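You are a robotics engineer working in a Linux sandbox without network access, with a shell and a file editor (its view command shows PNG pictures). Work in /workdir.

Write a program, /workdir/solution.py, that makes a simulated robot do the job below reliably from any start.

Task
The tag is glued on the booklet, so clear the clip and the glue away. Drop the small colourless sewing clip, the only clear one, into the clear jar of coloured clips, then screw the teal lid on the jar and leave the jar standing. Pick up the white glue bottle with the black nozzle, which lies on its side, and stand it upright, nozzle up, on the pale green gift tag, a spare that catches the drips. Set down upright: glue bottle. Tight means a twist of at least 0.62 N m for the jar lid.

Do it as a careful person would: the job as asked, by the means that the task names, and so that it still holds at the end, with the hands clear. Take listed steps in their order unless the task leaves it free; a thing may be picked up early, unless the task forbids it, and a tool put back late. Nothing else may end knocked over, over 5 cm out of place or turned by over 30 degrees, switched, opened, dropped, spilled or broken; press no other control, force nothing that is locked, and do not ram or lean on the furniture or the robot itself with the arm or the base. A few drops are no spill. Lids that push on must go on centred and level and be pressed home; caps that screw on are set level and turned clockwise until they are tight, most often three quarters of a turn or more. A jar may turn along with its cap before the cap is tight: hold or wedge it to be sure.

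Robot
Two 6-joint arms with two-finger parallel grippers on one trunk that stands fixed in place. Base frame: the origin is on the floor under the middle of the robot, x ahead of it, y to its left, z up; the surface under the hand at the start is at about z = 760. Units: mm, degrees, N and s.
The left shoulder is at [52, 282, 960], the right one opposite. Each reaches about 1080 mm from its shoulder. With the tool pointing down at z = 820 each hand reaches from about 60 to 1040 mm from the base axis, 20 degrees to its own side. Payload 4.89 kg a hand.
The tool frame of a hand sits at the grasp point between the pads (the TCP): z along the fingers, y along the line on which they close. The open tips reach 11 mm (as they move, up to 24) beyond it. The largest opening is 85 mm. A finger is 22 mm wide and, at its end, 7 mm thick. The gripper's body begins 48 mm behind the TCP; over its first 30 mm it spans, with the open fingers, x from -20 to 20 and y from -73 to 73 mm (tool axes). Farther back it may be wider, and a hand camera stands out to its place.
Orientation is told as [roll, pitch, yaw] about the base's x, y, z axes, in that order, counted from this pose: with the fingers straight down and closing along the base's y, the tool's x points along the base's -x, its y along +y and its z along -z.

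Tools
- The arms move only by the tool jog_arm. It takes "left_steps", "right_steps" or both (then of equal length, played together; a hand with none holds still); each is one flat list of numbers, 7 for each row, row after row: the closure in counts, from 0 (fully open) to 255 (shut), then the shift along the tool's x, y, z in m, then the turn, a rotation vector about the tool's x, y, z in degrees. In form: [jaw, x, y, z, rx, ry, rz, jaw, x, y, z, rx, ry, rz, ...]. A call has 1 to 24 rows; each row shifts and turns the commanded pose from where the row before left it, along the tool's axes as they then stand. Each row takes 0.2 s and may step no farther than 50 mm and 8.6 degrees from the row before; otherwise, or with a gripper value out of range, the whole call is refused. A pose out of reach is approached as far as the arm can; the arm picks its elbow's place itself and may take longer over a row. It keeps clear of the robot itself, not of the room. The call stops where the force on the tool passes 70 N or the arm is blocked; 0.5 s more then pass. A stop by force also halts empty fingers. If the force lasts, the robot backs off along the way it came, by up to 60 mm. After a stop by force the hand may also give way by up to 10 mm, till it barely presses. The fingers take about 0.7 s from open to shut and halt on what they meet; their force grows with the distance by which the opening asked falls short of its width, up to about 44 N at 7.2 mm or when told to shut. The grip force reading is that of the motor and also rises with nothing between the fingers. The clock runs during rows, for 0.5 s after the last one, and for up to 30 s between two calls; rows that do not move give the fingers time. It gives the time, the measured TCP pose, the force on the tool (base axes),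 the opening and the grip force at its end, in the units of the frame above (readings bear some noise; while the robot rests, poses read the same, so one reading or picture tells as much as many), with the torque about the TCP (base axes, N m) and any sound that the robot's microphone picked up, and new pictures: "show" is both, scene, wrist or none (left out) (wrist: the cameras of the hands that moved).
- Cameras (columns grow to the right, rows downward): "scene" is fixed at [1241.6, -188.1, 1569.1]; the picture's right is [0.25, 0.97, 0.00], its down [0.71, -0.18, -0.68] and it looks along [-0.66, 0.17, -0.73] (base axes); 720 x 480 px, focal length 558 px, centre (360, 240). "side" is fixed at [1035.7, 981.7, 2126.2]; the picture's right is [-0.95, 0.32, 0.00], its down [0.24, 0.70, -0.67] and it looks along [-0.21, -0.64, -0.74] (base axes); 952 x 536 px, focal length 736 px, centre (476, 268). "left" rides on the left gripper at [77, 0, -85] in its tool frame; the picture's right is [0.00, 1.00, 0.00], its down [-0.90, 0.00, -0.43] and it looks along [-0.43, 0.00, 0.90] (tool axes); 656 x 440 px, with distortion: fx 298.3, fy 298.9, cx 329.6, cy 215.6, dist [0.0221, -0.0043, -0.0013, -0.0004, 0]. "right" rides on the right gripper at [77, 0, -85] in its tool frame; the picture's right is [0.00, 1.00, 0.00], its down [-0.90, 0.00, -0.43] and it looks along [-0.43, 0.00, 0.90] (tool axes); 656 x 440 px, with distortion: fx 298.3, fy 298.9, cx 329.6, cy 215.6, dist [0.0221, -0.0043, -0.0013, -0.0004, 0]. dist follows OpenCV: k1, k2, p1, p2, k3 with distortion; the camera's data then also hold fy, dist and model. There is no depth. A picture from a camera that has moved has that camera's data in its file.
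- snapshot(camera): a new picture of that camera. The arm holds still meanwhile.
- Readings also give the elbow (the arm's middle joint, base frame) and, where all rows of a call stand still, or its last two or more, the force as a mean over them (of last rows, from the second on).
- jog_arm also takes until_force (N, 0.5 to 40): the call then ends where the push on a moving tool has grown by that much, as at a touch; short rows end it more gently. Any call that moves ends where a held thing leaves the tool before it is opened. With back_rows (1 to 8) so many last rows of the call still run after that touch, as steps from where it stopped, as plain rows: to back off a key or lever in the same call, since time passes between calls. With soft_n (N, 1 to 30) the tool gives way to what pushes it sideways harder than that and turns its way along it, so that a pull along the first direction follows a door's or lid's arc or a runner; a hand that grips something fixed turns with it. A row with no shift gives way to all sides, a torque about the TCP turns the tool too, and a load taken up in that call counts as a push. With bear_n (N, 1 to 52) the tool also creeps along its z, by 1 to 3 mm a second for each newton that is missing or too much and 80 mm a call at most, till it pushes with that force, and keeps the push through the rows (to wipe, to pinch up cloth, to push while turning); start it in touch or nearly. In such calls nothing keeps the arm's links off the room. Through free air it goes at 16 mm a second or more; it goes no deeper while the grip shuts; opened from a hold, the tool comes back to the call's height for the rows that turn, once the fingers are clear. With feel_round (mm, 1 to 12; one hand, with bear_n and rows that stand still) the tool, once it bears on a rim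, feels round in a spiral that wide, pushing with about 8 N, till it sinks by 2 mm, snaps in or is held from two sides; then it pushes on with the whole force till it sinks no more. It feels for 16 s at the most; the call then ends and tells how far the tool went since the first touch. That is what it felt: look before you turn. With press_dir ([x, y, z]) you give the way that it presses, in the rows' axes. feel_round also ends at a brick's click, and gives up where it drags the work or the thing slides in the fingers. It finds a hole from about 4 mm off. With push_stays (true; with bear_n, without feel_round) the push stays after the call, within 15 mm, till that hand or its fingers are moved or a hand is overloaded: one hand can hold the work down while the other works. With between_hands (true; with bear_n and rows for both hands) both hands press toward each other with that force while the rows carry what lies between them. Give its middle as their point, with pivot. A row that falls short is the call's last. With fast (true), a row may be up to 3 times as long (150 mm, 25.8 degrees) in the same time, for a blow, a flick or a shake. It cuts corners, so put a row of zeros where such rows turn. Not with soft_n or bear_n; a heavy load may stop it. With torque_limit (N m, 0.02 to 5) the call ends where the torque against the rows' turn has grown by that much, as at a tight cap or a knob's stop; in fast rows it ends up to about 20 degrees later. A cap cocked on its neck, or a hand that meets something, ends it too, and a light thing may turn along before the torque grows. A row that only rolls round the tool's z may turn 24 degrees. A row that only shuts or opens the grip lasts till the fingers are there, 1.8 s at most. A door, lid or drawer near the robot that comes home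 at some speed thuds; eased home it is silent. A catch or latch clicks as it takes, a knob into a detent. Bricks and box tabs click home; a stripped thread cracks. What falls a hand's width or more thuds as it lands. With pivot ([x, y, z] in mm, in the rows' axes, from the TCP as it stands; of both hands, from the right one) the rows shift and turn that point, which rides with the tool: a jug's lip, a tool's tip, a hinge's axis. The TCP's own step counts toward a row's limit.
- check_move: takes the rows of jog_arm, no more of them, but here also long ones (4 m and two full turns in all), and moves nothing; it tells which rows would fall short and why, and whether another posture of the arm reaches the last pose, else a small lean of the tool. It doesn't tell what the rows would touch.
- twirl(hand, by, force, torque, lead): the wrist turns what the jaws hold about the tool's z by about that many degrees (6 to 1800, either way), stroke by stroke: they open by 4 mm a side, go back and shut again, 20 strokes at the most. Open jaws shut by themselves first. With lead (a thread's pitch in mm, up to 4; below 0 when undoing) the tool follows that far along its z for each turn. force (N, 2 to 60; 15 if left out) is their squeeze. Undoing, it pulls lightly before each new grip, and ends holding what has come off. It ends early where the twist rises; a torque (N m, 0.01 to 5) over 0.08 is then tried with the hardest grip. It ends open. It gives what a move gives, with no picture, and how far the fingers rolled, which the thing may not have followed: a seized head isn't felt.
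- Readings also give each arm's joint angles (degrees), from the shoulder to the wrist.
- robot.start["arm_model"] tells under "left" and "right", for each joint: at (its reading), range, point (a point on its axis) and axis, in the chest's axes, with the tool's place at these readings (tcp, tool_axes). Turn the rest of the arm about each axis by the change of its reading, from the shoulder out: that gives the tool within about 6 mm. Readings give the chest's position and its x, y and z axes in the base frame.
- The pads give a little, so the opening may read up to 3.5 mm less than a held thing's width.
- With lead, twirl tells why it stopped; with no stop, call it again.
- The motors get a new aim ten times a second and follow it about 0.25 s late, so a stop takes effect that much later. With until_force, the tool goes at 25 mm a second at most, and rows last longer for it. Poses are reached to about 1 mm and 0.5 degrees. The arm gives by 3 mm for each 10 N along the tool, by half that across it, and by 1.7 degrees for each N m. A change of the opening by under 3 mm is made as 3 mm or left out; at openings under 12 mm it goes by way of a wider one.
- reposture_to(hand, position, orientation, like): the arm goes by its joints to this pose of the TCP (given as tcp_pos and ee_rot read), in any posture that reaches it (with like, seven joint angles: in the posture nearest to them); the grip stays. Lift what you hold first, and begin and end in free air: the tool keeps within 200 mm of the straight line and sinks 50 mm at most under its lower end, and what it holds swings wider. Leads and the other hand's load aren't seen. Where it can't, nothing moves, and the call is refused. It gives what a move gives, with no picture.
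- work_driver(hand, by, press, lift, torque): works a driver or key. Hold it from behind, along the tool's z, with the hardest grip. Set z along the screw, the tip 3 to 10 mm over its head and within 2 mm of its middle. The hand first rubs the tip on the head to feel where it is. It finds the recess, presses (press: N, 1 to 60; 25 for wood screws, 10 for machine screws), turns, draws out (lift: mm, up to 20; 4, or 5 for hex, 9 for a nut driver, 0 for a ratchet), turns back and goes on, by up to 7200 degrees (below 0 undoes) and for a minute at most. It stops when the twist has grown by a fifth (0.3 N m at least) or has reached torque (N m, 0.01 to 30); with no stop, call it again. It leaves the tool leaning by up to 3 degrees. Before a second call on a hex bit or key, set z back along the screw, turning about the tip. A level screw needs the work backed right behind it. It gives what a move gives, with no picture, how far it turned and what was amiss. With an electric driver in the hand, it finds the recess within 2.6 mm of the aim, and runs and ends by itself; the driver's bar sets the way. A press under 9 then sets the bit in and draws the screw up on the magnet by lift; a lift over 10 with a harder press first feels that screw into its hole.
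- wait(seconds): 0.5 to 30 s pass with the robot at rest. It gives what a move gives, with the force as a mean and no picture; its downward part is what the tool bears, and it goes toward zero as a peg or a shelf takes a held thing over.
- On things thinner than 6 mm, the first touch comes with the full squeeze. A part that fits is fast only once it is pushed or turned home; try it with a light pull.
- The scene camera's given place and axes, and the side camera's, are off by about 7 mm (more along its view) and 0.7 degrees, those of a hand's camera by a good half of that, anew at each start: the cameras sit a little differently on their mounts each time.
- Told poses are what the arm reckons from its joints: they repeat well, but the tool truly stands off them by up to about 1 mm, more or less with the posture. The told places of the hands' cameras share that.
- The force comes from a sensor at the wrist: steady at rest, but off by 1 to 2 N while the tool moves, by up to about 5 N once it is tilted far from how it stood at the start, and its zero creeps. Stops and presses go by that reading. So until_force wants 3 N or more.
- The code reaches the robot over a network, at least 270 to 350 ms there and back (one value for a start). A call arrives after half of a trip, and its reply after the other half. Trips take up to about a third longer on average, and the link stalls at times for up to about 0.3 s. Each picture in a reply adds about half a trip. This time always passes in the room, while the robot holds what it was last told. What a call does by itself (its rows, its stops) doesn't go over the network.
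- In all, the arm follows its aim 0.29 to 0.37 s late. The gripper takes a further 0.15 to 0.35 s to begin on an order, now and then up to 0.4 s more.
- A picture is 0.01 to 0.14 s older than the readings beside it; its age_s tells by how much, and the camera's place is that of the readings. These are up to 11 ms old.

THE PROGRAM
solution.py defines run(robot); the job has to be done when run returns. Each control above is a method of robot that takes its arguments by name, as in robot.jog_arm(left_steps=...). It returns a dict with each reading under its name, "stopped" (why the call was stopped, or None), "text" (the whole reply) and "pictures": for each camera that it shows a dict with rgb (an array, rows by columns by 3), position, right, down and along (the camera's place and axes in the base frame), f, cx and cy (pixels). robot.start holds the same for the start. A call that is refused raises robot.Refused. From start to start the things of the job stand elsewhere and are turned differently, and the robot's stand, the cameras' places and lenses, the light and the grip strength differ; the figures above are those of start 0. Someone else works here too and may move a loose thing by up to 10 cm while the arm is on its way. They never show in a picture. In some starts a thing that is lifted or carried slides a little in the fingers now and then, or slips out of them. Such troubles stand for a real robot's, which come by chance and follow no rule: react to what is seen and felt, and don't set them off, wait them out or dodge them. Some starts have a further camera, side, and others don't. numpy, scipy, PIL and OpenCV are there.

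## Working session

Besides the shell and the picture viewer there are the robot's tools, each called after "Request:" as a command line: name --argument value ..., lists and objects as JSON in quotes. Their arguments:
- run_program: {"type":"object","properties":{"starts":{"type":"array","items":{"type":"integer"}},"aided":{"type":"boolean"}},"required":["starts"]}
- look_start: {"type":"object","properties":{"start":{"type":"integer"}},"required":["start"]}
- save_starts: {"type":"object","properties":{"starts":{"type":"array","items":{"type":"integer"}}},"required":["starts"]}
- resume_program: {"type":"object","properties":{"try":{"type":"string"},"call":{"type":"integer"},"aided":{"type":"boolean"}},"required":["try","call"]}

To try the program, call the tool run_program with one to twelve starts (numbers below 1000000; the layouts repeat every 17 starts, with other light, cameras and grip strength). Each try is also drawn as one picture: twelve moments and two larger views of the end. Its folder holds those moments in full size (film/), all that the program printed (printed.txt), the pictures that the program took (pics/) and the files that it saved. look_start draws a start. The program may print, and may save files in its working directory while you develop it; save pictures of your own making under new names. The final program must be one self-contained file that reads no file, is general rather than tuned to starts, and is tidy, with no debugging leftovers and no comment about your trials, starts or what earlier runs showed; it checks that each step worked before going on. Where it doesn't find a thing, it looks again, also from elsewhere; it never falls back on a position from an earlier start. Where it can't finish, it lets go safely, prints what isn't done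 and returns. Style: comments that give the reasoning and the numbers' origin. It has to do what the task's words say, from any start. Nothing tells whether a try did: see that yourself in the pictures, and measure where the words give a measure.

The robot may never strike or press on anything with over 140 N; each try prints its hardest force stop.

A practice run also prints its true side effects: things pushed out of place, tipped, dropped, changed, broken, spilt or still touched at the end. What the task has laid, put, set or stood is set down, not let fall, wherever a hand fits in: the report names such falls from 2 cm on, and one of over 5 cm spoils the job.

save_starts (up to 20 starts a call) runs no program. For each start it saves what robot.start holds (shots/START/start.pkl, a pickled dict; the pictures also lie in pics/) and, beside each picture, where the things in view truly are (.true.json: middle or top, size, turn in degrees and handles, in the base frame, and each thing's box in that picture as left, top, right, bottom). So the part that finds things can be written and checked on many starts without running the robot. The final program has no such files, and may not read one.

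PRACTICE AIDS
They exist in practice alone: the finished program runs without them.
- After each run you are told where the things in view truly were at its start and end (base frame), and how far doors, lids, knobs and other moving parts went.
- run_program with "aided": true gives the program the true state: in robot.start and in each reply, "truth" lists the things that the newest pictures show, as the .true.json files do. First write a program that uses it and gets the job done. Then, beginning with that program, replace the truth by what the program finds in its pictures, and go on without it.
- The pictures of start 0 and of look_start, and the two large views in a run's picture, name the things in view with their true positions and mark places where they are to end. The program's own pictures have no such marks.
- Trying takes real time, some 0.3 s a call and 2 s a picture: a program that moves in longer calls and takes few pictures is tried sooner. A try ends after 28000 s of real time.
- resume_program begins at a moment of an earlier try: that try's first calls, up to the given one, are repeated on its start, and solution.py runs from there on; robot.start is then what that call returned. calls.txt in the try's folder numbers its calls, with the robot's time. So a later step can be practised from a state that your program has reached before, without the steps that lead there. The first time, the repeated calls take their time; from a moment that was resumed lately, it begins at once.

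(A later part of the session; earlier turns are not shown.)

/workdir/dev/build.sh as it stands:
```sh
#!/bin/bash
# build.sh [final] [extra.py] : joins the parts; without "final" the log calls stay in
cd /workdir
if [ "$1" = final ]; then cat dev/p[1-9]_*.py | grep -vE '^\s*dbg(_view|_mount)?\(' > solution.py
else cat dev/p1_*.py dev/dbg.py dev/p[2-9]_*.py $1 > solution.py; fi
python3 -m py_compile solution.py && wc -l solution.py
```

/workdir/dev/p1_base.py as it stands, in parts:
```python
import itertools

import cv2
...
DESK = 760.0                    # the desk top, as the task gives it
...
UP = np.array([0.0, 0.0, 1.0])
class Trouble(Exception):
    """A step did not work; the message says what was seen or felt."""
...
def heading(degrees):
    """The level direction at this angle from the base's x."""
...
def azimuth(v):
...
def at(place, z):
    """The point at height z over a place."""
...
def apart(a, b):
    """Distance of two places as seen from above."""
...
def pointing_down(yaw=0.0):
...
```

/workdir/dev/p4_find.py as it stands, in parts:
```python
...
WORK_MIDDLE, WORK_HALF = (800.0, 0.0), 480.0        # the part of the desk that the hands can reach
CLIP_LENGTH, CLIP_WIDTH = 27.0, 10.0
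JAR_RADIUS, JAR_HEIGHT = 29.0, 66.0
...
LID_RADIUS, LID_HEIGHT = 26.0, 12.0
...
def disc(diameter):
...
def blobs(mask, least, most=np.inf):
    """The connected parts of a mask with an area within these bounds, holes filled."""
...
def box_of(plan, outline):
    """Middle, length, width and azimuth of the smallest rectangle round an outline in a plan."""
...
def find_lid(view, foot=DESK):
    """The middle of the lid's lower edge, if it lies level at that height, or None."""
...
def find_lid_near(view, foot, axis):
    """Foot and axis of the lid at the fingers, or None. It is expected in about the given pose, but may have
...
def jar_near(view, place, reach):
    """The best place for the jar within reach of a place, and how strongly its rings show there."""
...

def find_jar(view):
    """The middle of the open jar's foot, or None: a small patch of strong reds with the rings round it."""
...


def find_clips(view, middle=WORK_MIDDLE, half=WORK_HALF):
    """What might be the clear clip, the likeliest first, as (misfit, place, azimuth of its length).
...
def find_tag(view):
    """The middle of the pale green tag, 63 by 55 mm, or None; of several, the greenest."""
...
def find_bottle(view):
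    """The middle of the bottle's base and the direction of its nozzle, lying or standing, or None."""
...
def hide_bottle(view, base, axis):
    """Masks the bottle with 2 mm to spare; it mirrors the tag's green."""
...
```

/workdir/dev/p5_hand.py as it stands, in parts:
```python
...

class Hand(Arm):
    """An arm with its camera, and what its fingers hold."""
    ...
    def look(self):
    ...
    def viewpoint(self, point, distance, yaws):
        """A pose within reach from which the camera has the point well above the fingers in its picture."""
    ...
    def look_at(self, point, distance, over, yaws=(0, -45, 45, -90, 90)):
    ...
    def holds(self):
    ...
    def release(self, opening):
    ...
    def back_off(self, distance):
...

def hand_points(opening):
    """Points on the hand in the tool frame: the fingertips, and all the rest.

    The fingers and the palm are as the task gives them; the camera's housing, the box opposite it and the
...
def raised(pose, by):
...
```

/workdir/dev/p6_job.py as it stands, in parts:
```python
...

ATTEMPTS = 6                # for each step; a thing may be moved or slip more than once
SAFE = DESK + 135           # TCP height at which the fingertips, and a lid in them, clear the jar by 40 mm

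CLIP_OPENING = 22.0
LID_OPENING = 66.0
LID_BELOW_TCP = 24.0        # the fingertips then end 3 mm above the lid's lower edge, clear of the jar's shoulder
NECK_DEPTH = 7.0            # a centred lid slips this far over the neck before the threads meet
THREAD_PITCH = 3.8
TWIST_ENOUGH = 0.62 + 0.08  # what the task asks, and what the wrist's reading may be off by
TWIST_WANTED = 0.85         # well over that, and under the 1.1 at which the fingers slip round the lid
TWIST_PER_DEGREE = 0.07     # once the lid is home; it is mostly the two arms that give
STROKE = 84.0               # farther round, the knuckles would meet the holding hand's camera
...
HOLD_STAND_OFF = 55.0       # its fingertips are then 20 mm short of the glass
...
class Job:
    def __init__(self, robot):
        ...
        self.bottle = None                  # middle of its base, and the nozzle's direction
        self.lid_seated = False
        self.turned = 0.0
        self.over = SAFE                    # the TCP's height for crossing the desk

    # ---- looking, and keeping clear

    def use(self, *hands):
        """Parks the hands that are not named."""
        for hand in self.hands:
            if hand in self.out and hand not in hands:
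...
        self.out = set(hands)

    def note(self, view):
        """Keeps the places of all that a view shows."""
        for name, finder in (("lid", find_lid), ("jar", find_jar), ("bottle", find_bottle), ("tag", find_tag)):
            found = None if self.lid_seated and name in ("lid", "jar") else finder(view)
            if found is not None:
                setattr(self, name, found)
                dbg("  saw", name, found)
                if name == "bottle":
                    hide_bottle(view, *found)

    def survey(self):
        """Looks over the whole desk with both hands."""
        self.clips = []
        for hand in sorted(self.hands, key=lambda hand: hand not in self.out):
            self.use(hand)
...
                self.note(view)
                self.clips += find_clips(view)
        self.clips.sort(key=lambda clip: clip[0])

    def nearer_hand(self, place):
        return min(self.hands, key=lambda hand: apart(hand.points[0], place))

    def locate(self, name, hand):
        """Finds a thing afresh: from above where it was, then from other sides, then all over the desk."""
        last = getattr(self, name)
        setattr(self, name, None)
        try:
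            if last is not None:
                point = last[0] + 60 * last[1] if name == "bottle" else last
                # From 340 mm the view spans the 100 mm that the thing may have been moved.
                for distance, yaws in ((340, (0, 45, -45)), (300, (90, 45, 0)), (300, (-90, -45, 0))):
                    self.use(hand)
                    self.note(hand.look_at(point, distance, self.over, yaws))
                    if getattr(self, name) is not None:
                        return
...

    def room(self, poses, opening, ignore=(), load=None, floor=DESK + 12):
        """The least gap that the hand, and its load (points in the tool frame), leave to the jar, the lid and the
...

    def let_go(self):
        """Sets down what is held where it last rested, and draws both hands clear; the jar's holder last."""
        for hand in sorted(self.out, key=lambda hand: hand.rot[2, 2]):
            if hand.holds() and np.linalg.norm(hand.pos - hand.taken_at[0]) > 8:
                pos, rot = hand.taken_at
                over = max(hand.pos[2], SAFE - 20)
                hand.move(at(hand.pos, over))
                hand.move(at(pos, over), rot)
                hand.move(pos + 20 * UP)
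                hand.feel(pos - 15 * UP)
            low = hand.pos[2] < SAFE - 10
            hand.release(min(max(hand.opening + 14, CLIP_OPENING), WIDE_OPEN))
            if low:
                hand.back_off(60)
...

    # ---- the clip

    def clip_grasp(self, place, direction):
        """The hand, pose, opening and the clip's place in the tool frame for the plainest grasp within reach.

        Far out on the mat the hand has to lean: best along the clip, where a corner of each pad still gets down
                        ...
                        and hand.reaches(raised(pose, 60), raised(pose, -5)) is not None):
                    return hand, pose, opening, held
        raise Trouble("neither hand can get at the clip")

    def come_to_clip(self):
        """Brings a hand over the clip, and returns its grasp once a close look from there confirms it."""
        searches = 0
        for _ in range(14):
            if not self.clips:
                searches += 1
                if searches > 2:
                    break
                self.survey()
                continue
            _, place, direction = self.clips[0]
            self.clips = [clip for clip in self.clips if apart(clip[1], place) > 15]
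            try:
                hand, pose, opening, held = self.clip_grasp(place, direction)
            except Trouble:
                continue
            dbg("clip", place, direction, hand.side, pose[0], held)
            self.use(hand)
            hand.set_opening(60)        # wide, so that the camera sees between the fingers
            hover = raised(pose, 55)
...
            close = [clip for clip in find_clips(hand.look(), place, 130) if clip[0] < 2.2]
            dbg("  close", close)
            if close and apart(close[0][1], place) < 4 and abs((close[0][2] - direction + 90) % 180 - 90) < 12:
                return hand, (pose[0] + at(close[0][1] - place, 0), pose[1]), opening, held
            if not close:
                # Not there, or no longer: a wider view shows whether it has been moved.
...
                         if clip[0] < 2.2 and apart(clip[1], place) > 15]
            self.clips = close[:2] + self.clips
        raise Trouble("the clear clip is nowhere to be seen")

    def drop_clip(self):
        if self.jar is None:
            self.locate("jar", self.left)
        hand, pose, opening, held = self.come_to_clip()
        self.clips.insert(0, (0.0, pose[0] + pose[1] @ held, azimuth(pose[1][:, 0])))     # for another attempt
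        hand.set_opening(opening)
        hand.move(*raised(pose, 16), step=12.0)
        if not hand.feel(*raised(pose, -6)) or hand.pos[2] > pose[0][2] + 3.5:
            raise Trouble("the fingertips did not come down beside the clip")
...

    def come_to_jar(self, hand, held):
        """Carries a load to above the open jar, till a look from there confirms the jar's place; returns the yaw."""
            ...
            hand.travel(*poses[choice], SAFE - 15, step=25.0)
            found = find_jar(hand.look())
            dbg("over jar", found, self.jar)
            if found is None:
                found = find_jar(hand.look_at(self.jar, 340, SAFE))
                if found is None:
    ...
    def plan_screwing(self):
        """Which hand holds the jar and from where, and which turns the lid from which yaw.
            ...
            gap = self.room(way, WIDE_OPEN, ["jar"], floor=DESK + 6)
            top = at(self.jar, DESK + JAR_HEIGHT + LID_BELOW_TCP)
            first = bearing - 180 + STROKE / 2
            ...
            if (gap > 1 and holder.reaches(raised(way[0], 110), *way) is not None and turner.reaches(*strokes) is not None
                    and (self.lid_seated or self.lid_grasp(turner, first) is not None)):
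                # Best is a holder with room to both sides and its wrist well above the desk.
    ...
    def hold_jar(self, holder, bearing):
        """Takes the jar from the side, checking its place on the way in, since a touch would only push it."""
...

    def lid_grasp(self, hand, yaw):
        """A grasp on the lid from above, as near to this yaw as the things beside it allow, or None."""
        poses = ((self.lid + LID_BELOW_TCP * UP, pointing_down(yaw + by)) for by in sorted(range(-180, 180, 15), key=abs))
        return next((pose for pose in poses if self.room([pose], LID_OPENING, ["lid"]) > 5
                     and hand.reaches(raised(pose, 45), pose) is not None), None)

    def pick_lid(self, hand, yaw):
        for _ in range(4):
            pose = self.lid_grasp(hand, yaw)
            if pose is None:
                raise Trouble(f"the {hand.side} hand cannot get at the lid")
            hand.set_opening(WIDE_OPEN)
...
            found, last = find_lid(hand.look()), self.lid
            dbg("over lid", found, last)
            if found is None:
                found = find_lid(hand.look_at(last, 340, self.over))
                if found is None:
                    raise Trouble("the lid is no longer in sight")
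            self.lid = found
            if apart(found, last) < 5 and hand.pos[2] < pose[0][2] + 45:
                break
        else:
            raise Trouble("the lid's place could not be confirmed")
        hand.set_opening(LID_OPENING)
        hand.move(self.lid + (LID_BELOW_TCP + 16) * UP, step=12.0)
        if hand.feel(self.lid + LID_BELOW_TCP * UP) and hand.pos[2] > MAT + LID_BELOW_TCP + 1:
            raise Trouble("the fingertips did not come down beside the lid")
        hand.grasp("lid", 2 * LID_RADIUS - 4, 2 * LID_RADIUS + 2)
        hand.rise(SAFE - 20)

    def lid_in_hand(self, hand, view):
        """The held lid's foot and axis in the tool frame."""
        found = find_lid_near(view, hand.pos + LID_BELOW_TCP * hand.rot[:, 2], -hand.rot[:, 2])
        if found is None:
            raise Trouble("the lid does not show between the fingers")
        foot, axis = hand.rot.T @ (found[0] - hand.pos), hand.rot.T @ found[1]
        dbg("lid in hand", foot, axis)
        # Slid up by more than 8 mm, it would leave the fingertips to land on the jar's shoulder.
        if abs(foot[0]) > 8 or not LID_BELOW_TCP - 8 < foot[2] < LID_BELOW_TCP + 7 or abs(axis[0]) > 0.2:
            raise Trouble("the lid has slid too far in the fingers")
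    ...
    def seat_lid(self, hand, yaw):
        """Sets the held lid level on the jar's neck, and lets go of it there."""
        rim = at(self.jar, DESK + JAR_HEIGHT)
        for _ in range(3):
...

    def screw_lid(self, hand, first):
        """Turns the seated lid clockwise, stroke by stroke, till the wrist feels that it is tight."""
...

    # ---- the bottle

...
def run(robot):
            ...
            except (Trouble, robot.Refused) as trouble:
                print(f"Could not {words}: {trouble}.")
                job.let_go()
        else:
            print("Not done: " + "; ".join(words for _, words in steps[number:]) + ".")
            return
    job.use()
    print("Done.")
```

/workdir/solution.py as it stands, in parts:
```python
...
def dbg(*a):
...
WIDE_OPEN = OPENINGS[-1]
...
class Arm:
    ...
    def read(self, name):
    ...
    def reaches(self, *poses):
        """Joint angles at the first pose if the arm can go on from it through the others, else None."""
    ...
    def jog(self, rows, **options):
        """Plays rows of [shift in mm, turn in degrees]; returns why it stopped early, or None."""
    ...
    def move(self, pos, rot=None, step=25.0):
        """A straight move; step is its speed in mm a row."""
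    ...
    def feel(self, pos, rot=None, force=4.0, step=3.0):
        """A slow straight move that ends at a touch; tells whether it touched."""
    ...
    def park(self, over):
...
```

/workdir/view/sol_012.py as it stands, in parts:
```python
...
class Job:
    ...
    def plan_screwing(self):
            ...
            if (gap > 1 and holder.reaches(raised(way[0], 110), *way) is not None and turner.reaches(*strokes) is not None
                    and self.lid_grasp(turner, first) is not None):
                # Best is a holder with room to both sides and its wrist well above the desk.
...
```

```bash
cd /workdir && python3 - <<'EOF'
s=open('dev/p4_find.py').read()
a=s.index('def find_jar('); b=s.index('def find_clips(')
s=s[:a]+'''def find_jar(view, last=None):
    """The middle of the open jar's foot, or None: the rings round a small patch of strong reds. Glare can wash
    the reds out, so the place where it was last seen is tried too."""
    plan = Plan(view, WORK_MIDDLE, WORK_HALF, DESK + 14, 2.0)
    reds = cv2.morphologyEx(((plan.red > 0.3) & plan.seen).astype(np.uint8), cv2.MORPH_CLOSE, disc(7))
    guesses = [box_of(plan, outline)[0] for _, outline in blobs(reds, 25, 500)] + ([] if last is None else [last])
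    found = [jar_near(view, at(guess, DESK), 16) for guess in guesses]
    place, strength = max(found, key=lambda item: item[1], default=(None, 0.0))
    return place if strength > 0.03 else None


'''+s[b:]
open('dev/p4_find.py','w').write(s)

s=open('dev/p1_base.py').read()
s=s.replace("import itertools\n","import contextlib\nimport itertools\n")
open('dev/p1_base.py','w').write(s)

s=open('dev/p5_hand.py').read()
s=s.replace('''

def hand_points(opening):''','''
    def put_back(self):
        """Sets what is held down where it last rested or, if the way there is barred, straight below."""
        pos, rot = self.taken_at
        with contextlib.suppress(Trouble):
            self.travel(pos + 25 * UP, rot, max(self.pos[2], SAFE - 20), step=20.0)
        if self.holds():
            self.feel(at(self.pos, pos[2] - 20))


def hand_points(opening):''')
s=s.replace('''class Hand(Arm):''','''SAFE = DESK + 135           # TCP height at which the fingertips, and a lid in them, clear the jar by 40 mm


class Hand(Arm):''')
open('dev/p5_hand.py','w').write(s)

s=open('dev/p6_job.py').read()
s=s.replace("SAFE = DESK + 135           # TCP height at which the fingertips, and a lid in them, clear the jar by 40 mm\n","")
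s=s.replace("ATTEMPTS = 6                # for each step; a thing may be moved or slip more than once\n","ATTEMPTS = 6                # for each step; a thing may be moved or slip more than once\nRIM = DESK + JAR_HEIGHT\n")
a=s.index('        self.lid_seated = False\n'); b=s.index('    # ---- looking')
s=s[:a]+'''        self.over = SAFE                    # the TCP's height for crossing the desk
        self.clip_left_over_jar = False
        self.turned = 0.0                   # how far the lid has been screwed on

    @property
    def lid_on_jar(self):
        return self.lid is not None and self.lid[2] > DESK + JAR_HEIGHT / 2

'''+s[b:]
a=s.index('    def note(self, view):'); b=s.index('    def survey(self):')
s=s[:a]+'''    def note(self, view):
        """Keeps the places of all that a view shows, and returns their names."""
        found = {"bottle": find_bottle(view)}
        if found["bottle"] is not None:
            hide_bottle(view, *found["bottle"])
        found["tag"] = find_tag(view)
        if not self.lid_on_jar:
            found.update(lid=find_lid(view), jar=find_jar(view, self.jar))
        names = {name for name in found if found[name] is not None}
        for name in names:
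            setattr(self, name, found[name])
            dbg("  saw", name, found[name])
        return names

'''+s[b:]
a=s.index('    def survey(self):'); b=s.index('    def room(')
s=s[:a]+'''    def survey(self):
        """Looks over the whole desk with both hands; returns the names of the things seen."""
        self.clips, names = [], set()
        for hand in sorted(self.hands, key=lambda hand: hand not in self.out):
            self.use(hand)
            for view in hand.survey(self.over):
                names |= self.note(view)
                self.clips += find_clips(view)
        self.clips.sort(key=lambda clip: clip[0])
        return names

    def locate(self, name, hand):
        """Finds a thing afresh: from above where it was, then from other sides, then all over the desk."""
        last = getattr(self, name)
        if last is not None:
            point = last[0] + 60 * last[1] if name == "bottle" else last
            self.use(hand)
            # From 340 mm the view spans the 100 mm that the thing may have been moved.
            for yaws in ((0, 45, -45), (90, 45, 0), (-90, -45, 0)):
                if hand.viewpoint(point, 340, yaws) and name in self.note(hand.look_at(point, 340, self.over, yaws)):
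                    return
        if name not in self.survey():
            raise Trouble(f"the {name} is nowhere to be seen")

'''+s[b:]
s=s.replace("self.lid_seated","self.lid_on_jar")
a=s.index('    def let_go(self):'); b=s.index('    # ---- the clip')
s=s[:a]+'''    def let_go(self):
        """Sets down what is held and draws both hands clear; the jar's holder last."""
        for hand in sorted(self.out, key=lambda hand: hand.rot[2, 2]):
            if hand.holds() and np.linalg.norm(hand.pos - hand.taken_at[0]) > 8:
                hand.put_back()
            hand.release(min(max(hand.opening + 20, CLIP_OPENING), WIDE_OPEN) if hand.holds() else hand.opening)
            with contextlib.suppress(Trouble):
                if hand.pos[2] < SAFE - 10:
                    hand.back_off(60)
            with contextlib.suppress(Trouble):
                hand.park(self.over)
        self.out = set()

'''+s[b:]
a=s.index('    def come_to_clip(self):'); b=s.index('    def come_to_jar(')
s=s[:a]+'''    def come_to_clip(self):
        """Brings a hand over the clip, and returns its grasp once a close look from there confirms it; or None."""
        surveyed = False
        for _ in range(16):
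            if not self.clips:
                if surveyed:
                    return None
                self.survey()
                surveyed = True
                continue
            _, place, direction = self.clips[0]
            self.clips = [clip for clip in self.clips if apart(clip[1], place) > 15]
            grasp = self.clip_grasp(place, direction) if apart(place, self.jar) > JAR_RADIUS else None
            if grasp is None:
                continue
            hand, pose, opening, held = grasp
            dbg("clip", place, direction, hand.side, pose[0], held)
            self.use(hand)
            hand.set_opening(60)        # wide, so that the camera sees between the fingers
            hover = raised(pose, 55)
            hand.travel(*hover, self.over if apart(hand.pos, hover[0]) > 20 else hover[0][2])
            close = [clip for clip in find_clips(hand.look(), place, 130) if clip[0] < CLIP_MISFIT]
            dbg("  close", close)
            if close and apart(close[0][1], place) < 4 and abs((close[0][2] - direction + 90) % 180 - 90) < 12:
                return hand, (pose[0] + at(close[0][1] - place, 0), pose[1]), opening, held
            if not close:
                # Not there, or no longer: a wider view shows whether it has been moved.
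                close = [clip for clip in find_clips(hand.look_at(place, 300, self.over), place, 160)
                         if clip[0] < CLIP_MISFIT and apart(clip[1], place) > 15]
            self.clips = close[:2] + self.clips
        raise Trouble("nothing that looked like the clear clip turned out to be it")

    def drop_clip(self):
        if self.jar is None:
            self.locate("jar", self.left)
        grasp = self.come_to_clip()
        if grasp is None:
            if self.clip_left_over_jar:
                return          # it left the fingers over the jar, and it is nowhere on the desk
            raise Trouble("the clear clip is nowhere to be seen within reach")
        hand, pose, opening, held = grasp
        self.clips.insert(0, (0.0, pose[0] + pose[1] @ held, azimuth(pose[1][:, 0])))     # for another attempt
        hand.set_opening(opening)
        hand.move(*raised(pose, 16), step=12.0)
        if not hand.feel(*raised(pose, -6)) or hand.pos[2] > pose[0][2] + 3.5:
            raise Trouble("the fingertips did not come down beside the clip")
        hand.move(hand.pos + UP)        # just off the mat, so that the fingers can close
        hand.grasp("clip", 5.0, 15.0)
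        try:
            hand.rise(SAFE - 25)
            self.bring_to_mouth(hand, held)
            hand.release(CLIP_WIDTH + 8)
        finally:
            self.clip_left_over_jar = not hand.holds() and apart(hand.pos, self.jar) < 2 * JAR_RADIUS
        hand.rise(SAFE)
        hand.set_opening(WIDE_OPEN)

        # The clip can hardly be seen among the others, but it would be on the desk had it missed.
        self.clips = [clip for clip in find_clips(hand.look_at(self.jar, 260, self.over), self.jar, 130)
                      if clip[0] < CLIP_MISFIT and apart(clip[1], self.jar) > JAR_RADIUS + 6]
        if self.clips:
            raise Trouble("the clip seems to lie beside the jar")

    def bring_to_mouth(self, hand, held):
        """The opening fingers would jam in the 40 mm mouth, so they stay just above it. A clip that was taken by
        the pads' corner hangs up to 8 mm lower than they do."""
        rot = pointing_down(self.come_to_jar(hand, held))
        mouth = at(self.jar, RIM + 3.0 + 0.8 * abs(held[0])) - rot @ held
        hand.move(mouth + 14 * UP, rot, step=12.0)
        if hand.feel(mouth):
            hand.move(hand.pos + 2 * UP)
        place, strength = jar_near(hand.look(), self.jar, 6)
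        dbg("at mouth", place - self.jar, strength, hand.pos - mouth)
        if strength < 0.01 or apart(place, self.jar) > 4 or not hand.holds():
            raise Trouble("the clip is not over the jar's mouth")

'''+s[b:]
s=s.replace('''                    return hand, pose, opening, held
        raise Trouble("neither hand can get at the clip")''','''                    return hand, pose, opening, held
        return None''')
s=s.replace('''for the plainest grasp within reach.
''','''for the plainest grasp within reach; or None.
''')
s=s.replace("found = find_jar(hand.look())","found = find_jar(hand.look(), self.jar)")
s=s.replace("found = find_jar(hand.look_at(self.jar, 340, SAFE))","found = find_jar(hand.look_at(self.jar, 340, SAFE), self.jar)")
s=s.replace("CLIP_OPENING = 22.0\n","CLIP_OPENING = 22.0\nCLIP_MISFIT = 2.2           # in close views the clear clip's is about 1, and other things' over 2\n")

a=s.index('    def lid_grasp('); b=s.index('    def lid_in_hand(')
s=s[:a]+'''    def lid_grasp(self, hand, yaw):
        """A grasp on the lid from above, as near to this yaw as the things beside it allow, or None."""
        if self.lid_on_jar:
            return self.lid + LID_BELOW_TCP * UP, pointing_down(yaw)
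        poses = ((self.lid + LID_BELOW_TCP * UP, pointing_down(yaw + by)) for by in sorted(range(-180, 180, 15), key=abs))
        return next((pose for pose in poses if self.room([pose], LID_OPENING, ["lid"]) > 5
                     and hand.reaches(raised(pose, 45), pose) is not None), None)

    def come_to_lid(self, hand, yaw):
        """Brings the hand over the lid on the desk, till a look from there confirms the lid's place."""
        for _ in range(4):
            pose = self.lid_grasp(hand, yaw)
            if pose is None:
                raise Trouble(f"the {hand.side} hand cannot get at the lid")
            hand.set_opening(WIDE_OPEN)
            hand.travel(*raised(pose, 40), self.over if apart(hand.pos, pose[0]) > 15 else pose[0][2] + 40)
            found = find_lid(hand.look())
            dbg("over lid", found, self.lid)
            if found is None:
                found = find_lid(hand.look_at(self.lid, 340, self.over))
                if found is None:
                    raise Trouble("the lid is no longer in sight")
            elif apart(found, self.lid) < 5:
                self.lid = found
                return
            self.lid = found
        raise Trouble("the lid's place could not be confirmed")

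    def pick_lid(self, hand, yaw):
        if not self.lid_on_jar:
            self.come_to_lid(hand, yaw)
        grip = self.lid + LID_BELOW_TCP * UP
        hand.set_opening(LID_OPENING)
        hand.move(grip + 16 * UP, step=12.0)
        if hand.feel(grip) and hand.pos[2] > grip[2] + 3:
            raise Trouble("the fingertips did not come down beside the lid")
        hand.grasp("lid", 2 * LID_RADIUS - 4, 2 * LID_RADIUS + 2)
        hand.rise(SAFE - 20)

'''+s[b:]
s=s.replace("(self.lid_on_jar or self.lid_grasp(turner, first) is not None)","self.lid_grasp(turner, first) is not None")
s=s.replace('''    def lid_grasp(self, hand, yaw):
        """A grasp on the lid from above, as near to this yaw as the things beside it allow, or None."""
        if self.lid_on_jar:
            return self.lid + LID_BELOW_TCP * UP, pointing_down(yaw)
''','''    def lid_grasp(self, hand, yaw):
        """A grasp on the lid on the desk, as near to this yaw as the things beside it allow, or None."""
''')
s=s.replace("and self.lid_grasp(turner, first) is not None):","and (self.lid_on_jar or self.lid_grasp(turner, first) is not None)):")
s=s.replace("rim = at(self.jar, DESK + JAR_HEIGHT)","rim = at(self.jar, RIM)")
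s=s.replace("top = at(self.jar, DESK + JAR_HEIGHT + LID_BELOW_TCP)","top = at(self.jar, RIM + LID_BELOW_TCP)")
s=s.replace("self.lid, self.lid_on_jar, self.turned = rim - NECK_DEPTH * UP, True, 0.0","self.lid = rim - NECK_DEPTH * UP")
a=s.index('    def screw_lid('); b=s.index('    # ---- the bottle')
s=s[:a]+'''    def lid_sits_level(self, hand, yaw):
        """Looks from just above whether the lid on the jar is level and down on the neck."""
        hand.set_opening(LID_OPENING)
        hand.travel(self.lid + (LID_BELOW_TCP + 20) * UP, pointing_down(yaw), SAFE - 32, step=15.0)
        found = find_lid_near(hand.look(), self.lid, UP)
        dbg("seated", found, self.lid, self.jar)
        if found is None:
            raise Trouble("the lid does not show on the jar")
        seat = at(self.jar, RIM - NECK_DEPTH - THREAD_PITCH * self.turned / 360)
        level = self.turned > 0 or found[1][2] > np.cos(np.radians(5)) and np.linalg.norm(found[0] - seat) < 4.5
        self.lid = seat if level else found[0]
        return level

    def screw_lid(self, hand, first):
        """Turns the lid clockwise, stroke by stroke, till the wrist feels that it is tight; False if it jams."""
        while self.turned < 900:
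            hand.move(self.lid + LID_BELOW_TCP * UP, pointing_down(first), step=5.0)
            stroke, twist = self.turn_lid(hand)
            jammed = self.turned == 0 and twist > TWIST_ENOUGH      # a true thread takes most of a turn
            if not jammed:
                hand.release(LID_OPENING)
                self.turned += stroke
                self.lid[2] = RIM - NECK_DEPTH - THREAD_PITCH * min(self.turned / 360, 1.0)
                if twist > TWIST_ENOUGH:
                    return True
            # Back by the same rows: the load leaves the arm off its commanded pose till it next moves.
            hand.jog([[0, 0, 0, 0, 0, -stroke / 6]] * 6)
            if jammed:
                hand.release(LID_OPENING)
                return False
        raise Trouble("the lid does not get tight")

    def turn_lid(self, hand):
        """Grips the lid and turns it by one stroke at most; returns the turn and the greatest twist."""
        idle = hand.read("wrist_torque")[2]
        hand.grasp("lid", 2 * LID_RADIUS - 4, 2 * LID_RADIUS + 2)
        stroke, twist = 0.0, 0.0
        while stroke < STROKE - 1 and twist < TWIST_WANTED - 0.04:
            # The twist is read at rest after each short turn, so that it cannot overshoot by much. The first turn
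            # is the shortest, since the last stroke may have left the lid nearly tight.
            step = float(np.clip((TWIST_WANTED - twist) / TWIST_PER_DEGREE, 2.0, STROKE - stroke + 1 if stroke else 6.0))
            if hand.jog([[0, 0, THREAD_PITCH * step / 360, 0, 0, step]]) or not hand.holds():
                raise Trouble("the hand was stopped while it turned the lid")
            stroke += step
            before, twist = twist, max(twist, hand.read("wrist_torque")[2] - idle)
            dbg("   turn", round(self.turned + stroke), round(hand.read("wrist_torque")[2] - idle, 2), hand.pos, hand.read("wrist_force"))
            if TWIST_ENOUGH < twist < before + 0.01:
                break       # a weaker grip slips round the lid here, but past what is needed
        return stroke, twist

    def jar_in(self, view, reach):
        """Renews the jar's place from a close view: by its rings, or by the lid where that hides too much of them."""
        place, strength = jar_near(view, self.jar, reach)
        dbg("jar_in", strength, place, self.jar)
        if strength < 0.012:
            place = find_lid(view, self.lid[2]) if self.lid_on_jar else None
        if place is None or apart(place, self.jar) > reach:
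            raise Trouble("the jar is no longer where it was")
        self.jar = at(place, DESK)

    def locate_jar_and_lid(self):
        """An earlier attempt may have left the lid on the jar; its size in the picture tells how high it lies."""
        hand = min(self.hands, key=lambda hand: apart(hand.points[0], self.jar) - 200 * (hand in self.out))
        self.use(hand)
        view = hand.look_at(self.jar, 340, self.over)
        on_top = find_lid(view, RIM - NECK_DEPTH)
        if on_top is not None and apart(on_top, self.jar) < 130:
            self.lid, self.jar = on_top, jar_near(view, at(on_top, DESK), 16)[0]
            return
        if self.lid_on_jar:
            self.lid, self.turned = at(self.lid, DESK), 0.0
        for name in {"jar", "lid"} - self.note(view):
            self.locate(name, hand)

    def close_jar(self):
        self.locate_jar_and_lid()
        holder, bearing, turner, first = self.plan_screwing()
        dbg("plan", holder.side, bearing, first)
        self.use(holder)
        self.hold_jar(holder, bearing)
        self.use(holder, turner)
        # The arms' readings disagree by a mm or two, so the turning hand looks for itself.
        self.jar_in(turner.look_at(self.jar + 54 * UP, 150, self.over, [first - STROKE / 2]), 6)
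        for _ in range(4):
            if self.lid_on_jar and self.lid_sits_level(turner, first) and self.screw_lid(turner, first):
                break
            self.pick_lid(turner, first)
            self.seat_lid(turner, first)
        else:
            raise Trouble("the lid does not take the thread")
        turner.move(at(turner.pos, SAFE + 40), pointing_down(first - STROKE / 2))
        self.use(holder)
        holder.release(WIDE_OPEN)
        holder.move(holder.pos - HOLD_STAND_OFF * heading(bearing), step=15.0)
        self.jar_in(holder.look(), 6)       # the closed jar still stands in its place

'''+s[b:]
s=s.replace('''                print(f"Could not {words}: {trouble}.")
                job.let_go()
''','''                print(f"Could not {words}: {trouble}.")
                dbg("TROUBLE", trouble)
                job.let_go()
''')
s=s.replace('''    job.use()
    print("Done.")''','''    job.let_go()
    print("Done.")''')
open('dev/p6_job.py','w').write(s)
EOF
grep -n "nearer_hand\|lid_seated" dev/p*.py; dev/build.sh; python3 -m pyflakes solution.py 2>&1 | head
```

```text
1501 solution.py
python3.13: No module named pyflakes
```

Request:
run_program --starts '[20,21,22,23,24,25,26,27]'

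```text
start 20: the program ran to its end; ended at 357 s after 206 calls; force stops 0; side effects: none; picture: runs/016_start20/film.png
truly, at the start (base frame, mm): sewing clip middle [862.0, 168.0, 765.0], turned 98.0 degrees; clip jar middle [750.0, 80.0, 793.0], turned -90.0 degrees; glue bottle middle [951.0, 64.0, 782.0], turned 146.0 degrees; plain gift tag middle [597.0, -288.0, 760.0], turned -166.0 degrees; tag end middle [590.0, -262.0, 760.0], turned to 0.0 degrees (shut 0.0, open 80.0); jar lid middle [750.0, 210.0, 766.0], turned -90.0 degrees; sewing clip middle [752.0, 78.0, 789.0], turned -90.0 degrees; clip jaw middle [749.0, 76.0, 789.0], turned to -0.0 degrees (shut 0.0, open 32.0); sewing clip middle [750.0, 88.0, 779.0], turned 0.0 degrees; clip jaw middle [752.0, 85.0, 779.0], turned to -0.0 degrees (shut 0.0, open 32.0); sewing clip middle [750.0, 75.0, 779.0], turned 0.0 degrees; clip jaw middle [752.0, 72.0, 779.0], turned to -0.0 degrees (shut 0.0, open 32.0); sewing clip middle [739.0, 80.0, 769.0], turned -90.0 degrees; clip jaw middle [737.0, 78.0, 769.0], turned to -0.0 degrees (shut 0.0, open 32.0); clip jaw middle [751.0, 82.0, 769.0], turned to -0.0 degrees (shut 0.0, open 32.0); sewing clip middle [764.0, 80.0, 769.0], turned -90.0 degrees
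truly, at the end (base frame, mm): sewing clip middle [740.0, 64.0, 769.0], turned 174.0 degrees; clip jar middle [749.0, 79.0, 793.0], turned -90.0 degrees; glue bottle middle [594.0, -281.0, 835.0], turned 151.0 degrees; plain gift tag middle [597.0, -288.0, 760.0], turned -166.0 degrees; tag end middle [590.0, -262.0, 760.0], turned to 0.0 degrees (shut 0.0, open 80.0); jar lid middle [749.0, 79.0, 822.0], turned 12.0 degrees
truly, parts that move: tag end turns from 0 (shut) to 80 (open) degrees: 0 at the start, 0 to 0.2 on the way, 0 at the end; clip jaw turns from 0 (shut) to 32 (open) degrees: -0 at the start, -0 to -0 on the way, -0 at the end; clip jaw turns from 0 (shut) to 32 (open) degrees: -0 at the start, -0 to -0 on the way, -0 at the end; clip jaw turns from 0 (shut) to 32 (open) degrees: -0 at the start, -0 to -0 on the way, -0 at the end; clip jaw turns from 0 (shut) to 32 (open) degrees: -0 at the start, -0 to -0 on the way, -0 at the end; clip jaw turns from 0 (shut) to 32 (open) degrees: -0 at the start, -0 to -0 on the way, -0 at the end; clip jaw turns from 0 (shut) to 32 (open) degrees: -0 at the start, -0 to -0 on the way, -0 at the end; clip jaw turns from 0 (shut) to 32 (open) degrees: -0 at the start, -0 to -0 on the way, -0 at the end
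Done.

start 21: the program ran to its end; ended at 352 s after 201 calls; force stops 0; side effects: none; picture: runs/016_start21/film.png
truly, at the start (base frame, mm): sewing clip middle [851.0, 186.0, 765.0], turned -66.0 degrees; clip jar middle [750.0, 30.0, 793.0], turned -90.0 degrees; glue bottle middle [951.0, 14.0, 782.0], turned 146.0 degrees; plain gift tag middle [703.0, -325.0, 760.0], turned -31.0 degrees; tag end middle [689.0, -348.0, 760.0], turned to 0.0 degrees (shut 0.0, open 80.0); clip jaw middle [749.0, 26.0, 789.0], turned to -0.0 degrees (shut 0.0, open 32.0)
truly, at the end (base frame, mm): sewing clip middle [734.0, 30.0, 791.0], turned 167.0 degrees; clip jar middle [749.0, 30.0, 793.0], turned -89.0 degrees; glue bottle middle [698.0, -334.0, 835.0], turned 150.0 degrees; plain gift tag middle [703.0, -325.0, 760.0], turned -31.0 degrees; tag end middle [689.0, -348.0, 760.0], turned to 0.0 degrees (shut 0.0, open 80.0)
truly, parts that move: tag end turns from 0 (shut) to 80 (open) degrees: 0 at the start, -0.1 to 0 on the way, 0 at the end; clip jaw turns from 0 (shut) to 32 (open) degrees: -0 at the start, -0 to -0 on the way, -0 at the end; clip jaw turns from 0 (shut) to 32 (open) degrees: -0 at the start, -0 to -0 on the way, -0 at the end; clip jaw turns from 0 (shut) to 32 (open) degrees: -0 at the start, -0 to -0 on the way, -0 at the end; clip jaw turns from 0 (shut) to 32 (open) degrees: -0 at the start, -0 to -0 on the way, -0 at the end; clip jaw turns from 0 (shut) to 32 (open) degrees: -0 at the start, -0 to -0 on the way, -0 at the end; clip jaw turns from 0 (shut) to 32 (open) degrees: -0 at the start, -0 to -0 on the way, -0 at the end; clip jaw turns from 0 (shut) to 32 (open) degrees: -0 at the start, -0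 to -0 on the way, -0 at the end
Done.

start 22: the program ran to its end; ended at 401 s after 222 calls; force stops 0; side effects: none; picture: runs/016_start22/film.png
truly, at the start (base frame, mm): sewing clip middle [875.0, 169.0, 765.0], turned -66.0 degrees; clip jar middle [700.0, 80.0, 793.0], turned -90.0 degrees; glue bottle middle [901.0, 64.0, 782.0], turned 146.0 degrees; plain gift tag middle [648.0, -372.0, 760.0], turned -98.0 degrees; tag end middle [621.0, -369.0, 760.0], turned to 0.0 degrees (shut 0.0, open 80.0); clip jaw middle [699.0, 76.0, 789.0], turned to -0.0 degrees (shut 0.0, open 32.0); jar lid middle [700.0, 210.0, 766.0], turned -90.0 degrees; sewing clip middle [702.0, 78.0, 789.0], turned -90.0 degrees; clip jaw middle [702.0, 72.0, 779.0], turned to -0.0 degrees (shut 0.0, open 32.0); sewing clip middle [700.0, 75.0, 779.0], turned 0.0 degrees; sewing clip middle [700.0, 88.0, 779.0], turned 0.0 degrees; clip jaw middle [687.0, 78.0, 769.0], turned to -0.0 degrees (shut 0.0, open 32.0); clip jaw middle [702.0, 85.0, 779.0], turned to -0.0 degrees (shut 0.0, open 32.0); clip jaw middle [701.0, 82.0, 769.0], turned to -0.0 degrees (shut 0.0, open 32.0); clip jaw middle [712.0, 78.0, 769.0], turned to -0.0 degrees (shut 0.0, open 32.0); sewing clip middle [714.0, 80.0, 769.0], turned -90.0 degrees
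truly, at the end (base frame, mm): sewing clip middle [691.0, 81.0, 786.0], turned 6.0 degrees; clip jar middle [700.0, 81.0, 793.0], turned -90.0 degrees; glue bottle middle [641.0, -369.0, 835.0], turned 150.0 degrees; plain gift tag middle [648.0, -372.0, 760.0], turned -98.0 degrees; tag end middle [621.0, -369.0, 760.0], turned to 0.1 degrees (shut 0.0, open 80.0); rubber stamp middle [800.0, -510.0, 792.0], turned -80.0 degrees; jar lid middle [700.0, 81.0, 822.0], turned 11.0 degrees; clip jaw middle [691.0, 82.0, 789.0], turned to -0.0 degrees (shut 0.0, open 32.0); plain gift tag middle [810.0, 512.0, 760.0], turned 38.0 degrees; sewing clip middle [706.0, 87.0, 779.0], turned 0.0 degrees; clip jaw middle [707.0, 78.0, 789.0], turned to -0.0 degrees (shut 0.0, open 32.0); sewing clip middle [709.0, 80.0, 789.0], turned -92.0 degrees; tag end middle [826.0, 491.0, 760.0], turned to 0.0 degrees (shut 0.0, open 80.0); clip jaw middle [707.0, 85.0, 779.0], turned to -0.0 degrees (shut 0.0, open 32.0); clip jaw middle [686.0, 79.0, 769.0], turned to -0.0 degrees (shut 0.0, open 32.0); sewing clip middle [689.0, 81.0, 769.0], turned -91.0 degrees
truly, parts that move: tag end turns from 0 (shut) to 80 (open) degrees: 0 at the start, 0 to 0.2 on the way, 0.1 at the end; clip jaw turns from 0 (shut) to 32 (open) degrees: -0 at the start, -0 to -0 on the way, -0 at the end; clip jaw turns from 0 (shut) to 32 (open) degrees: -0 at the start, -0 to -0 on the way, -0 at the end; clip jaw turns from 0 (shut) to 32 (open) degrees: -0 at the start, -0 to -0 on the way, -0 at the end; clip jaw turns from 0 (shut) to 32 (open) degrees: -0 at the start, -0 to -0 on the way, -0 at the end; clip jaw turns from 0 (shut) to 32 (open) degrees: -0 at the start, -0 to -0 on the way,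 -0 at the end; clip jaw turns from 0 (shut) to 32 (open) degrees: -0 at the start, -0 to -0 on the way, -0 at the end; clip jaw turns from 0 (shut) to 32 (open) degrees: -0 at the start, -0 to -0 on the way, -0 at the end
Could not stand the glue bottle on the green tag: the right arm was stopped in row 16 (right hand): the held thing left the tool; the commanded pose is now the measured one.
Done.

start 23: the program ran to its end; ended at 369 s after 204 calls; force stops 0; side effects: none; picture: runs/016_start23/film.png
truly, at the start (base frame, mm): sewing clip middle [846.0, 102.0, 765.0], turned 72.0 degrees; clip jar middle [750.0, -20.0, 793.0], turned -90.0 degrees; glue bottle middle [951.0, -36.0, 782.0], turned 146.0 degrees; plain gift tag middle [613.0, -11.0, 760.0], turned -29.0 degrees; clip jaw middle [749.0, -24.0, 789.0], turned to -0.0 degrees (shut 0.0, open 32.0); sewing clip middle [752.0, -22.0, 789.0], turned -90.0 degrees; tag end middle [600.0, -34.0, 760.0], turned to 0.0 degrees (shut 0.0, open 80.0); clip jaw middle [752.0, -28.0, 779.0], turned to -0.0 degrees (shut 0.0, open 32.0); sewing clip middle [750.0, -25.0, 779.0], turned 0.0 degrees; clip jaw middle [737.0, -22.0, 769.0], turned to -0.0 degrees (shut 0.0, open 32.0); clip jaw middle [752.0, -15.0, 779.0], turned to -0.0 degrees (shut 0.0, open 32.0); sewing clip middle [750.0, -12.0, 779.0], turned 0.0 degrees; sewing clip middle [739.0, -20.0, 769.0], turned -90.0 degrees; clip jaw middle [751.0, -18.0, 769.0], turned to -0.0 degrees (shut 0.0, open 32.0); clip jaw middle [762.0, -22.0, 769.0], turned to -0.0 degrees (shut 0.0, open 32.0); pear card middle [925.0, -268.0, 776.0], turned 23.0 degrees
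truly, at the end (base frame, mm): sewing clip middle [740.0, -18.0, 784.0], turned 11.0 degrees; clip jar middle [750.0, -20.0, 793.0], turned -89.0 degrees; glue bottle middle [609.0, -20.0, 835.0], turned 149.0 degrees; plain gift tag middle [613.0, -11.0, 760.0], turned -29.0 degrees
truly, parts that move: clip jaw turns from 0 (shut) to 32 (open) degrees: -0 at the start, -0 to -0 on the way, -0 at the end; tag end turns from 0 (shut) to 80 (open) degrees: 0 at the start, -0.1 to 0 on the way, 0 at the end; clip jaw turns from 0 (shut) to 32 (open) degrees: -0 at the start, -0 to -0 on the way, -0 at the end; clip jaw turns from 0 (shut) to 32 (open) degrees: -0 at the start, -0 to -0 on the way, -0 at the end; clip jaw turns from 0 (shut) to 32 (open) degrees: -0 at the start, -0 to -0 on the way, -0 at the end; clip jaw turns from 0 (shut) to 32 (open) degrees: -0 at the start, -0 to -0 on the way, -0 at the end; clip jaw turns from 0 (shut) to 32 (open) degrees: -0 at the start, -0 to -0 on the way, -0 at the end; clip jaw turns from 0 (shut) to 32 (open) degrees: -0 at the start, -0 to -0 on the way, -0 at the end
Done.

start 24: the program ran to its end; ended at 351 s after 201 calls; force stops 0; side effects: none; picture: runs/016_start24/film.png
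truly, at the start (base frame, mm): clip jar middle [750.0, 30.0, 793.0], turned -90.0 degrees; glue bottle middle [951.0, 14.0, 782.0], turned 146.0 degrees; plain gift tag middle [624.0, -316.0, 760.0], turned 12.0 degrees; tag end middle [630.0, -342.0, 760.0], turned to 0.0 degrees (shut 0.0, open 80.0); jar lid middle [750.0, 160.0, 766.0], turned -90.0 degrees; clip jaw middle [749.0, 26.0, 789.0], turned to -0.0 degrees (shut 0.0, open 32.0)
truly, at the end (base frame, mm): sewing clip middle [753.0, 31.0, 797.0], turned 2.0 degrees; clip jar middle [750.0, 31.0, 793.0], turned -90.0 degrees; glue bottle middle [626.0, -325.0, 835.0], turned 150.0 degrees; plain gift tag middle [624.0, -316.0, 760.0], turned 12.0 degrees; tag end middle [630.0, -342.0, 760.0], turned to 0.0 degrees (shut 0.0, open 80.0)
truly, parts that move: tag end turns from 0 (shut) to 80 (open) degrees: 0 at the start, 0 to 0.2 on the way, 0 at the end; clip jaw turns from 0 (shut) to 32 (open) degrees: -0 at the start, -0 to -0 on the way, -0 at the end; clip jaw turns from 0 (shut) to 32 (open) degrees: -0 at the start, -0 to -0 on the way, -0 at the end; clip jaw turns from 0 (shut) to 32 (open) degrees: -0 at the start, -0 to -0 on the way, -0 at the end; clip jaw turns from 0 (shut) to 32 (open) degrees: -0 at the start, -0 to -0 on the way, -0 at the end; clip jaw turns from 0 (shut) to 32 (open) degrees: -0 at the start, -0 to -0 on the way, -0 at the end; clip jaw turns from 0 (shut) to 32 (open) degrees: -0 at the start, -0 to -0 on the way, -0 at the end; clip jaw turns from 0 (shut) to 32 (open) degrees: -0 at the start, -0 to -0 on the way, -0 at the end
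Could not stand the glue bottle on the green tag: the right arm fell short of [ 897.  -28. 1016.].
Done.

start 25: the program ran to its end; ended at 359 s after 201 calls; force stops 0; side effects: none; picture: runs/016_start25/film.png
truly, at the start (base frame, mm): sewing clip middle [866.0, 163.0, 765.0], turned 31.0 degrees; clip jar middle [700.0, 30.0, 793.0], turned -90.0 degrees; glue bottle middle [901.0, 14.0, 782.0], turned 146.0 degrees; plain gift tag middle [635.0, -296.0, 760.0], turned 159.0 degrees; jar lid middle [700.0, 160.0, 766.0], turned -90.0 degrees; tag end middle [645.0, -271.0, 760.0], turned to 0.0 degrees (shut 0.0, open 80.0); clip jaw middle [699.0, 26.0, 789.0], turned to -0.0 degrees (shut 0.0, open 32.0); sewing clip middle [702.0, 28.0, 789.0], turned -90.0 degrees; clip jaw middle [702.0, 22.0, 779.0], turned to -0.0 degrees (shut 0.0, open 32.0); sewing clip middle [700.0, 25.0, 779.0], turned 0.0 degrees; sewing clip middle [700.0, 38.0, 779.0], turned 0.0 degrees; clip jaw middle [687.0, 28.0, 769.0], turned to -0.0 degrees (shut 0.0, open 32.0); clip jaw middle [702.0, 35.0, 779.0], turned to -0.0 degrees (shut 0.0, open 32.0); sewing clip middle [689.0, 30.0, 769.0], turned -90.0 degrees; tin lid middle [901.0, 242.0, 774.0], turned to -0.0 degrees (shut 0.0, open 115.0); clip jaw middle [868.0, 164.0, 767.0], turned to -0.0 degrees (shut 0.0, open 32.0)
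truly, at the end (base frame, mm): sewing clip middle [699.0, 45.0, 777.0], turned 87.0 degrees; clip jar middle [700.0, 30.0, 793.0], turned -90.0 degrees; glue bottle middle [637.0, -290.0, 835.0], turned 150.0 degrees; plain gift tag middle [635.0, -296.0, 760.0], turned 159.0 degrees; tag end middle [645.0, -271.0, 760.0], turned to 0.2 degrees (shut 0.0, open 80.0); plain gift tag middle [810.0, 462.0, 760.0], turned 38.0 degrees; tag end middle [826.0, 441.0, 760.0], turned to 0.0 degrees (shut 0.0, open 80.0); rubber stamp middle [800.0, -560.0, 792.0], turned -80.0 degrees
truly, parts that move: tag end turns from 0 (shut) to 80 (open) degrees: 0 at the start, 0 to 0.4 on the way, 0.2 at the end; clip jaw turns from 0 (shut) to 32 (open) degrees: -0 at the start, -0 to -0 on the way, -0 at the end; clip jaw turns from 0 (shut) to 32 (open) degrees: -0 at the start, -0 to -0 on the way, -0 at the end; clip jaw turns from 0 (shut) to 32 (open) degrees: -0 at the start, -0 to -0 on the way, -0 at the end; clip jaw turns from 0 (shut) to 32 (open) degrees: -0 at the start, -0 to -0 on the way, -0 at the end; tin lid turns from 0 (shut) to 115 (open) degrees: -0 at the start, -0 to -0 on the way, -0 at the end; clip jaw turns from 0 (shut) to 32 (open) degrees: -0 at the start, -0 to -0 on the way, -0 at the end; tag end turns from 0 (shut) to 80 (open) degrees: 0 at the start, 0 to 0.2 on the way, 0.2 at the end
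Done.

start 26: the program ran to its end; ended at 401 s after 210 calls; force stops 0; side effects: none; picture: runs/016_start26/film.png
truly, at the start (base frame, mm): sewing clip middle [904.0, 140.0, 765.0], turned -155.0 degrees; clip jar middle [750.0, 30.0, 793.0], turned -90.0 degrees; glue bottle middle [951.0, 14.0, 782.0], turned 146.0 degrees; plain gift tag middle [602.0, -14.0, 760.0], turned 109.0 degrees; tag end middle [628.0, -5.0, 760.0], turned to 0.0 degrees (shut 0.0, open 80.0); clip jaw middle [749.0, 26.0, 789.0], turned to -0.0 degrees (shut 0.0, open 32.0); sewing clip middle [752.0, 28.0, 789.0], turned -90.0 degrees; clip jaw middle [752.0, 22.0, 779.0], turned to -0.0 degrees (shut 0.0, open 32.0); sewing clip middle [750.0, 25.0, 779.0], turned 0.0 degrees; clip jaw middle [737.0, 28.0, 769.0], turned to -0.0 degrees (shut 0.0, open 32.0); clip jaw middle [752.0, 35.0, 779.0], turned to -0.0 degrees (shut 0.0, open 32.0); sewing clip middle [739.0, 30.0, 769.0], turned -90.0 degrees; sewing clip middle [750.0, 38.0, 779.0], turned 0.0 degrees; clip jaw middle [751.0, 32.0, 769.0], turned to -0.0 degrees (shut 0.0, open 32.0); clip jaw middle [762.0, 28.0, 769.0], turned to -0.0 degrees (shut 0.0, open 32.0); jar lid middle [750.0, 160.0, 766.0], turned -90.0 degrees
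truly, at the end (base frame, mm): sewing clip middle [753.0, 14.0, 777.0], turned -135.0 degrees; clip jar middle [750.0, 30.0, 793.0], turned -89.0 degrees; glue bottle middle [610.0, -13.0, 835.0], turned 151.0 degrees; plain gift tag middle [602.0, -14.0, 760.0], turned 109.0 degrees
truly, parts that move: tag end turns from 0 (shut) to 80 (open) degrees: 0 at the start, -0.2 to 0.1 on the way, 0.1 at the end; clip jaw turns from 0 (shut) to 32 (open) degrees: -0 at the start, -0 to -0 on the way, -0 at the end; clip jaw turns from 0 (shut) to 32 (open) degrees: -0 at the start, -0 to -0 on the way, -0 at the end; clip jaw turns from 0 (shut) to 32 (open) degrees: -0 at the start, -0 to -0 on the way, -0 at the end; clip jaw turns from 0 (shut) to 32 (open) degrees: -0 at the start, -0 to -0 on the way, -0 at the end; clip jaw turns from 0 (shut) to 32 (open) degrees: -0 at the start, -0 to -0 on the way, -0 at the end; clip jaw turns from 0 (shut) to 32 (open) degrees: -0 at the start, -0 to -0 on the way, -0 at the end; clip jaw turns from 0 (shut) to 32 (open) degrees: -0 at the start, -0 to -0 on the way, -0 at the end
Could not stand the glue bottle on the green tag: the right arm fell short of [ 894.  -25. 1024.].
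Done.

start 27: the program ran to its end; ended at 351 s after 202 calls; force stops 0; side effects: none; picture: runs/016_start27/film.png
truly, at the start (base frame, mm): sewing clip middle [863.0, 113.0, 765.0], turned -33.0 degrees; clip jar middle [750.0, 80.0, 793.0], turned -90.0 degrees; glue bottle middle [951.0, 64.0, 782.0], turned 146.0 degrees; plain gift tag middle [618.0, -7.0, 760.0], turned -71.0 degrees; jar lid middle [750.0, 210.0, 766.0], turned -90.0 degrees; sewing clip middle [750.0, 88.0, 779.0], turned 0.0 degrees; sewing clip middle [752.0, 78.0, 789.0], turned -90.0 degrees; clip jaw middle [749.0, 76.0, 789.0], turned to -0.0 degrees (shut 0.0, open 32.0); clip jaw middle [752.0, 85.0, 779.0], turned to -0.0 degrees (shut 0.0, open 32.0); sewing clip middle [750.0, 75.0, 779.0], turned 0.0 degrees; sewing clip middle [739.0, 80.0, 769.0], turned -90.0 degrees; clip jaw middle [737.0, 78.0, 769.0], turned to -0.0 degrees (shut 0.0, open 32.0); clip jaw middle [752.0, 72.0, 779.0], turned to -0.0 degrees (shut 0.0, open 32.0); sewing clip middle [764.0, 80.0, 769.0], turned -90.0 degrees; clip jaw middle [762.0, 78.0, 769.0], turned to -0.0 degrees (shut 0.0, open 32.0); clip jaw middle [865.0, 112.0, 767.0], turned to -0.0 degrees (shut 0.0, open 32.0)
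truly, at the end (base frame, mm): sewing clip middle [735.0, 74.0, 781.0], turned 123.0 degrees; clip jar middle [750.0, 81.0, 793.0], turned -89.0 degrees; glue bottle middle [609.0, -12.0, 835.0], turned 150.0 degrees; plain gift tag middle [618.0, -8.0, 760.0], turned -71.0 degrees; jar lid middle [750.0, 81.0, 822.0], turned 12.0 degrees
truly, parts that move: clip jaw turns from 0 (shut) to 32 (open) degrees: -0 at the start, -0 to -0 on the way, -0 at the end; clip jaw turns from 0 (shut) to 32 (open) degrees: -0 at the start, -0 to -0 on the way, -0 at the end; clip jaw turns from 0 (shut) to 32 (open) degrees: -0 at the start, -0 to -0 on the way, -0 at the end; clip jaw turns from 0 (shut) to 32 (open) degrees: -0 at the start, -0 to -0 on the way, -0 at the end; clip jaw turns from 0 (shut) to 32 (open) degrees: -0 at the start, -0 to -0 on the way, -0 at the end; clip jaw turns from 0 (shut) to 32 (open) degrees: -0 at the start, -0 to -0 on the way, -0 at the end; tag end turns from 0 (shut) to 80 (open) degrees: 0 at the start, -0.1 to 0 on the way, 0 at the end; clip jaw turns from 0 (shut) to 32 (open) degrees: 2 at the start, 2 to 2 on the way, 2 at the end
Done.
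```

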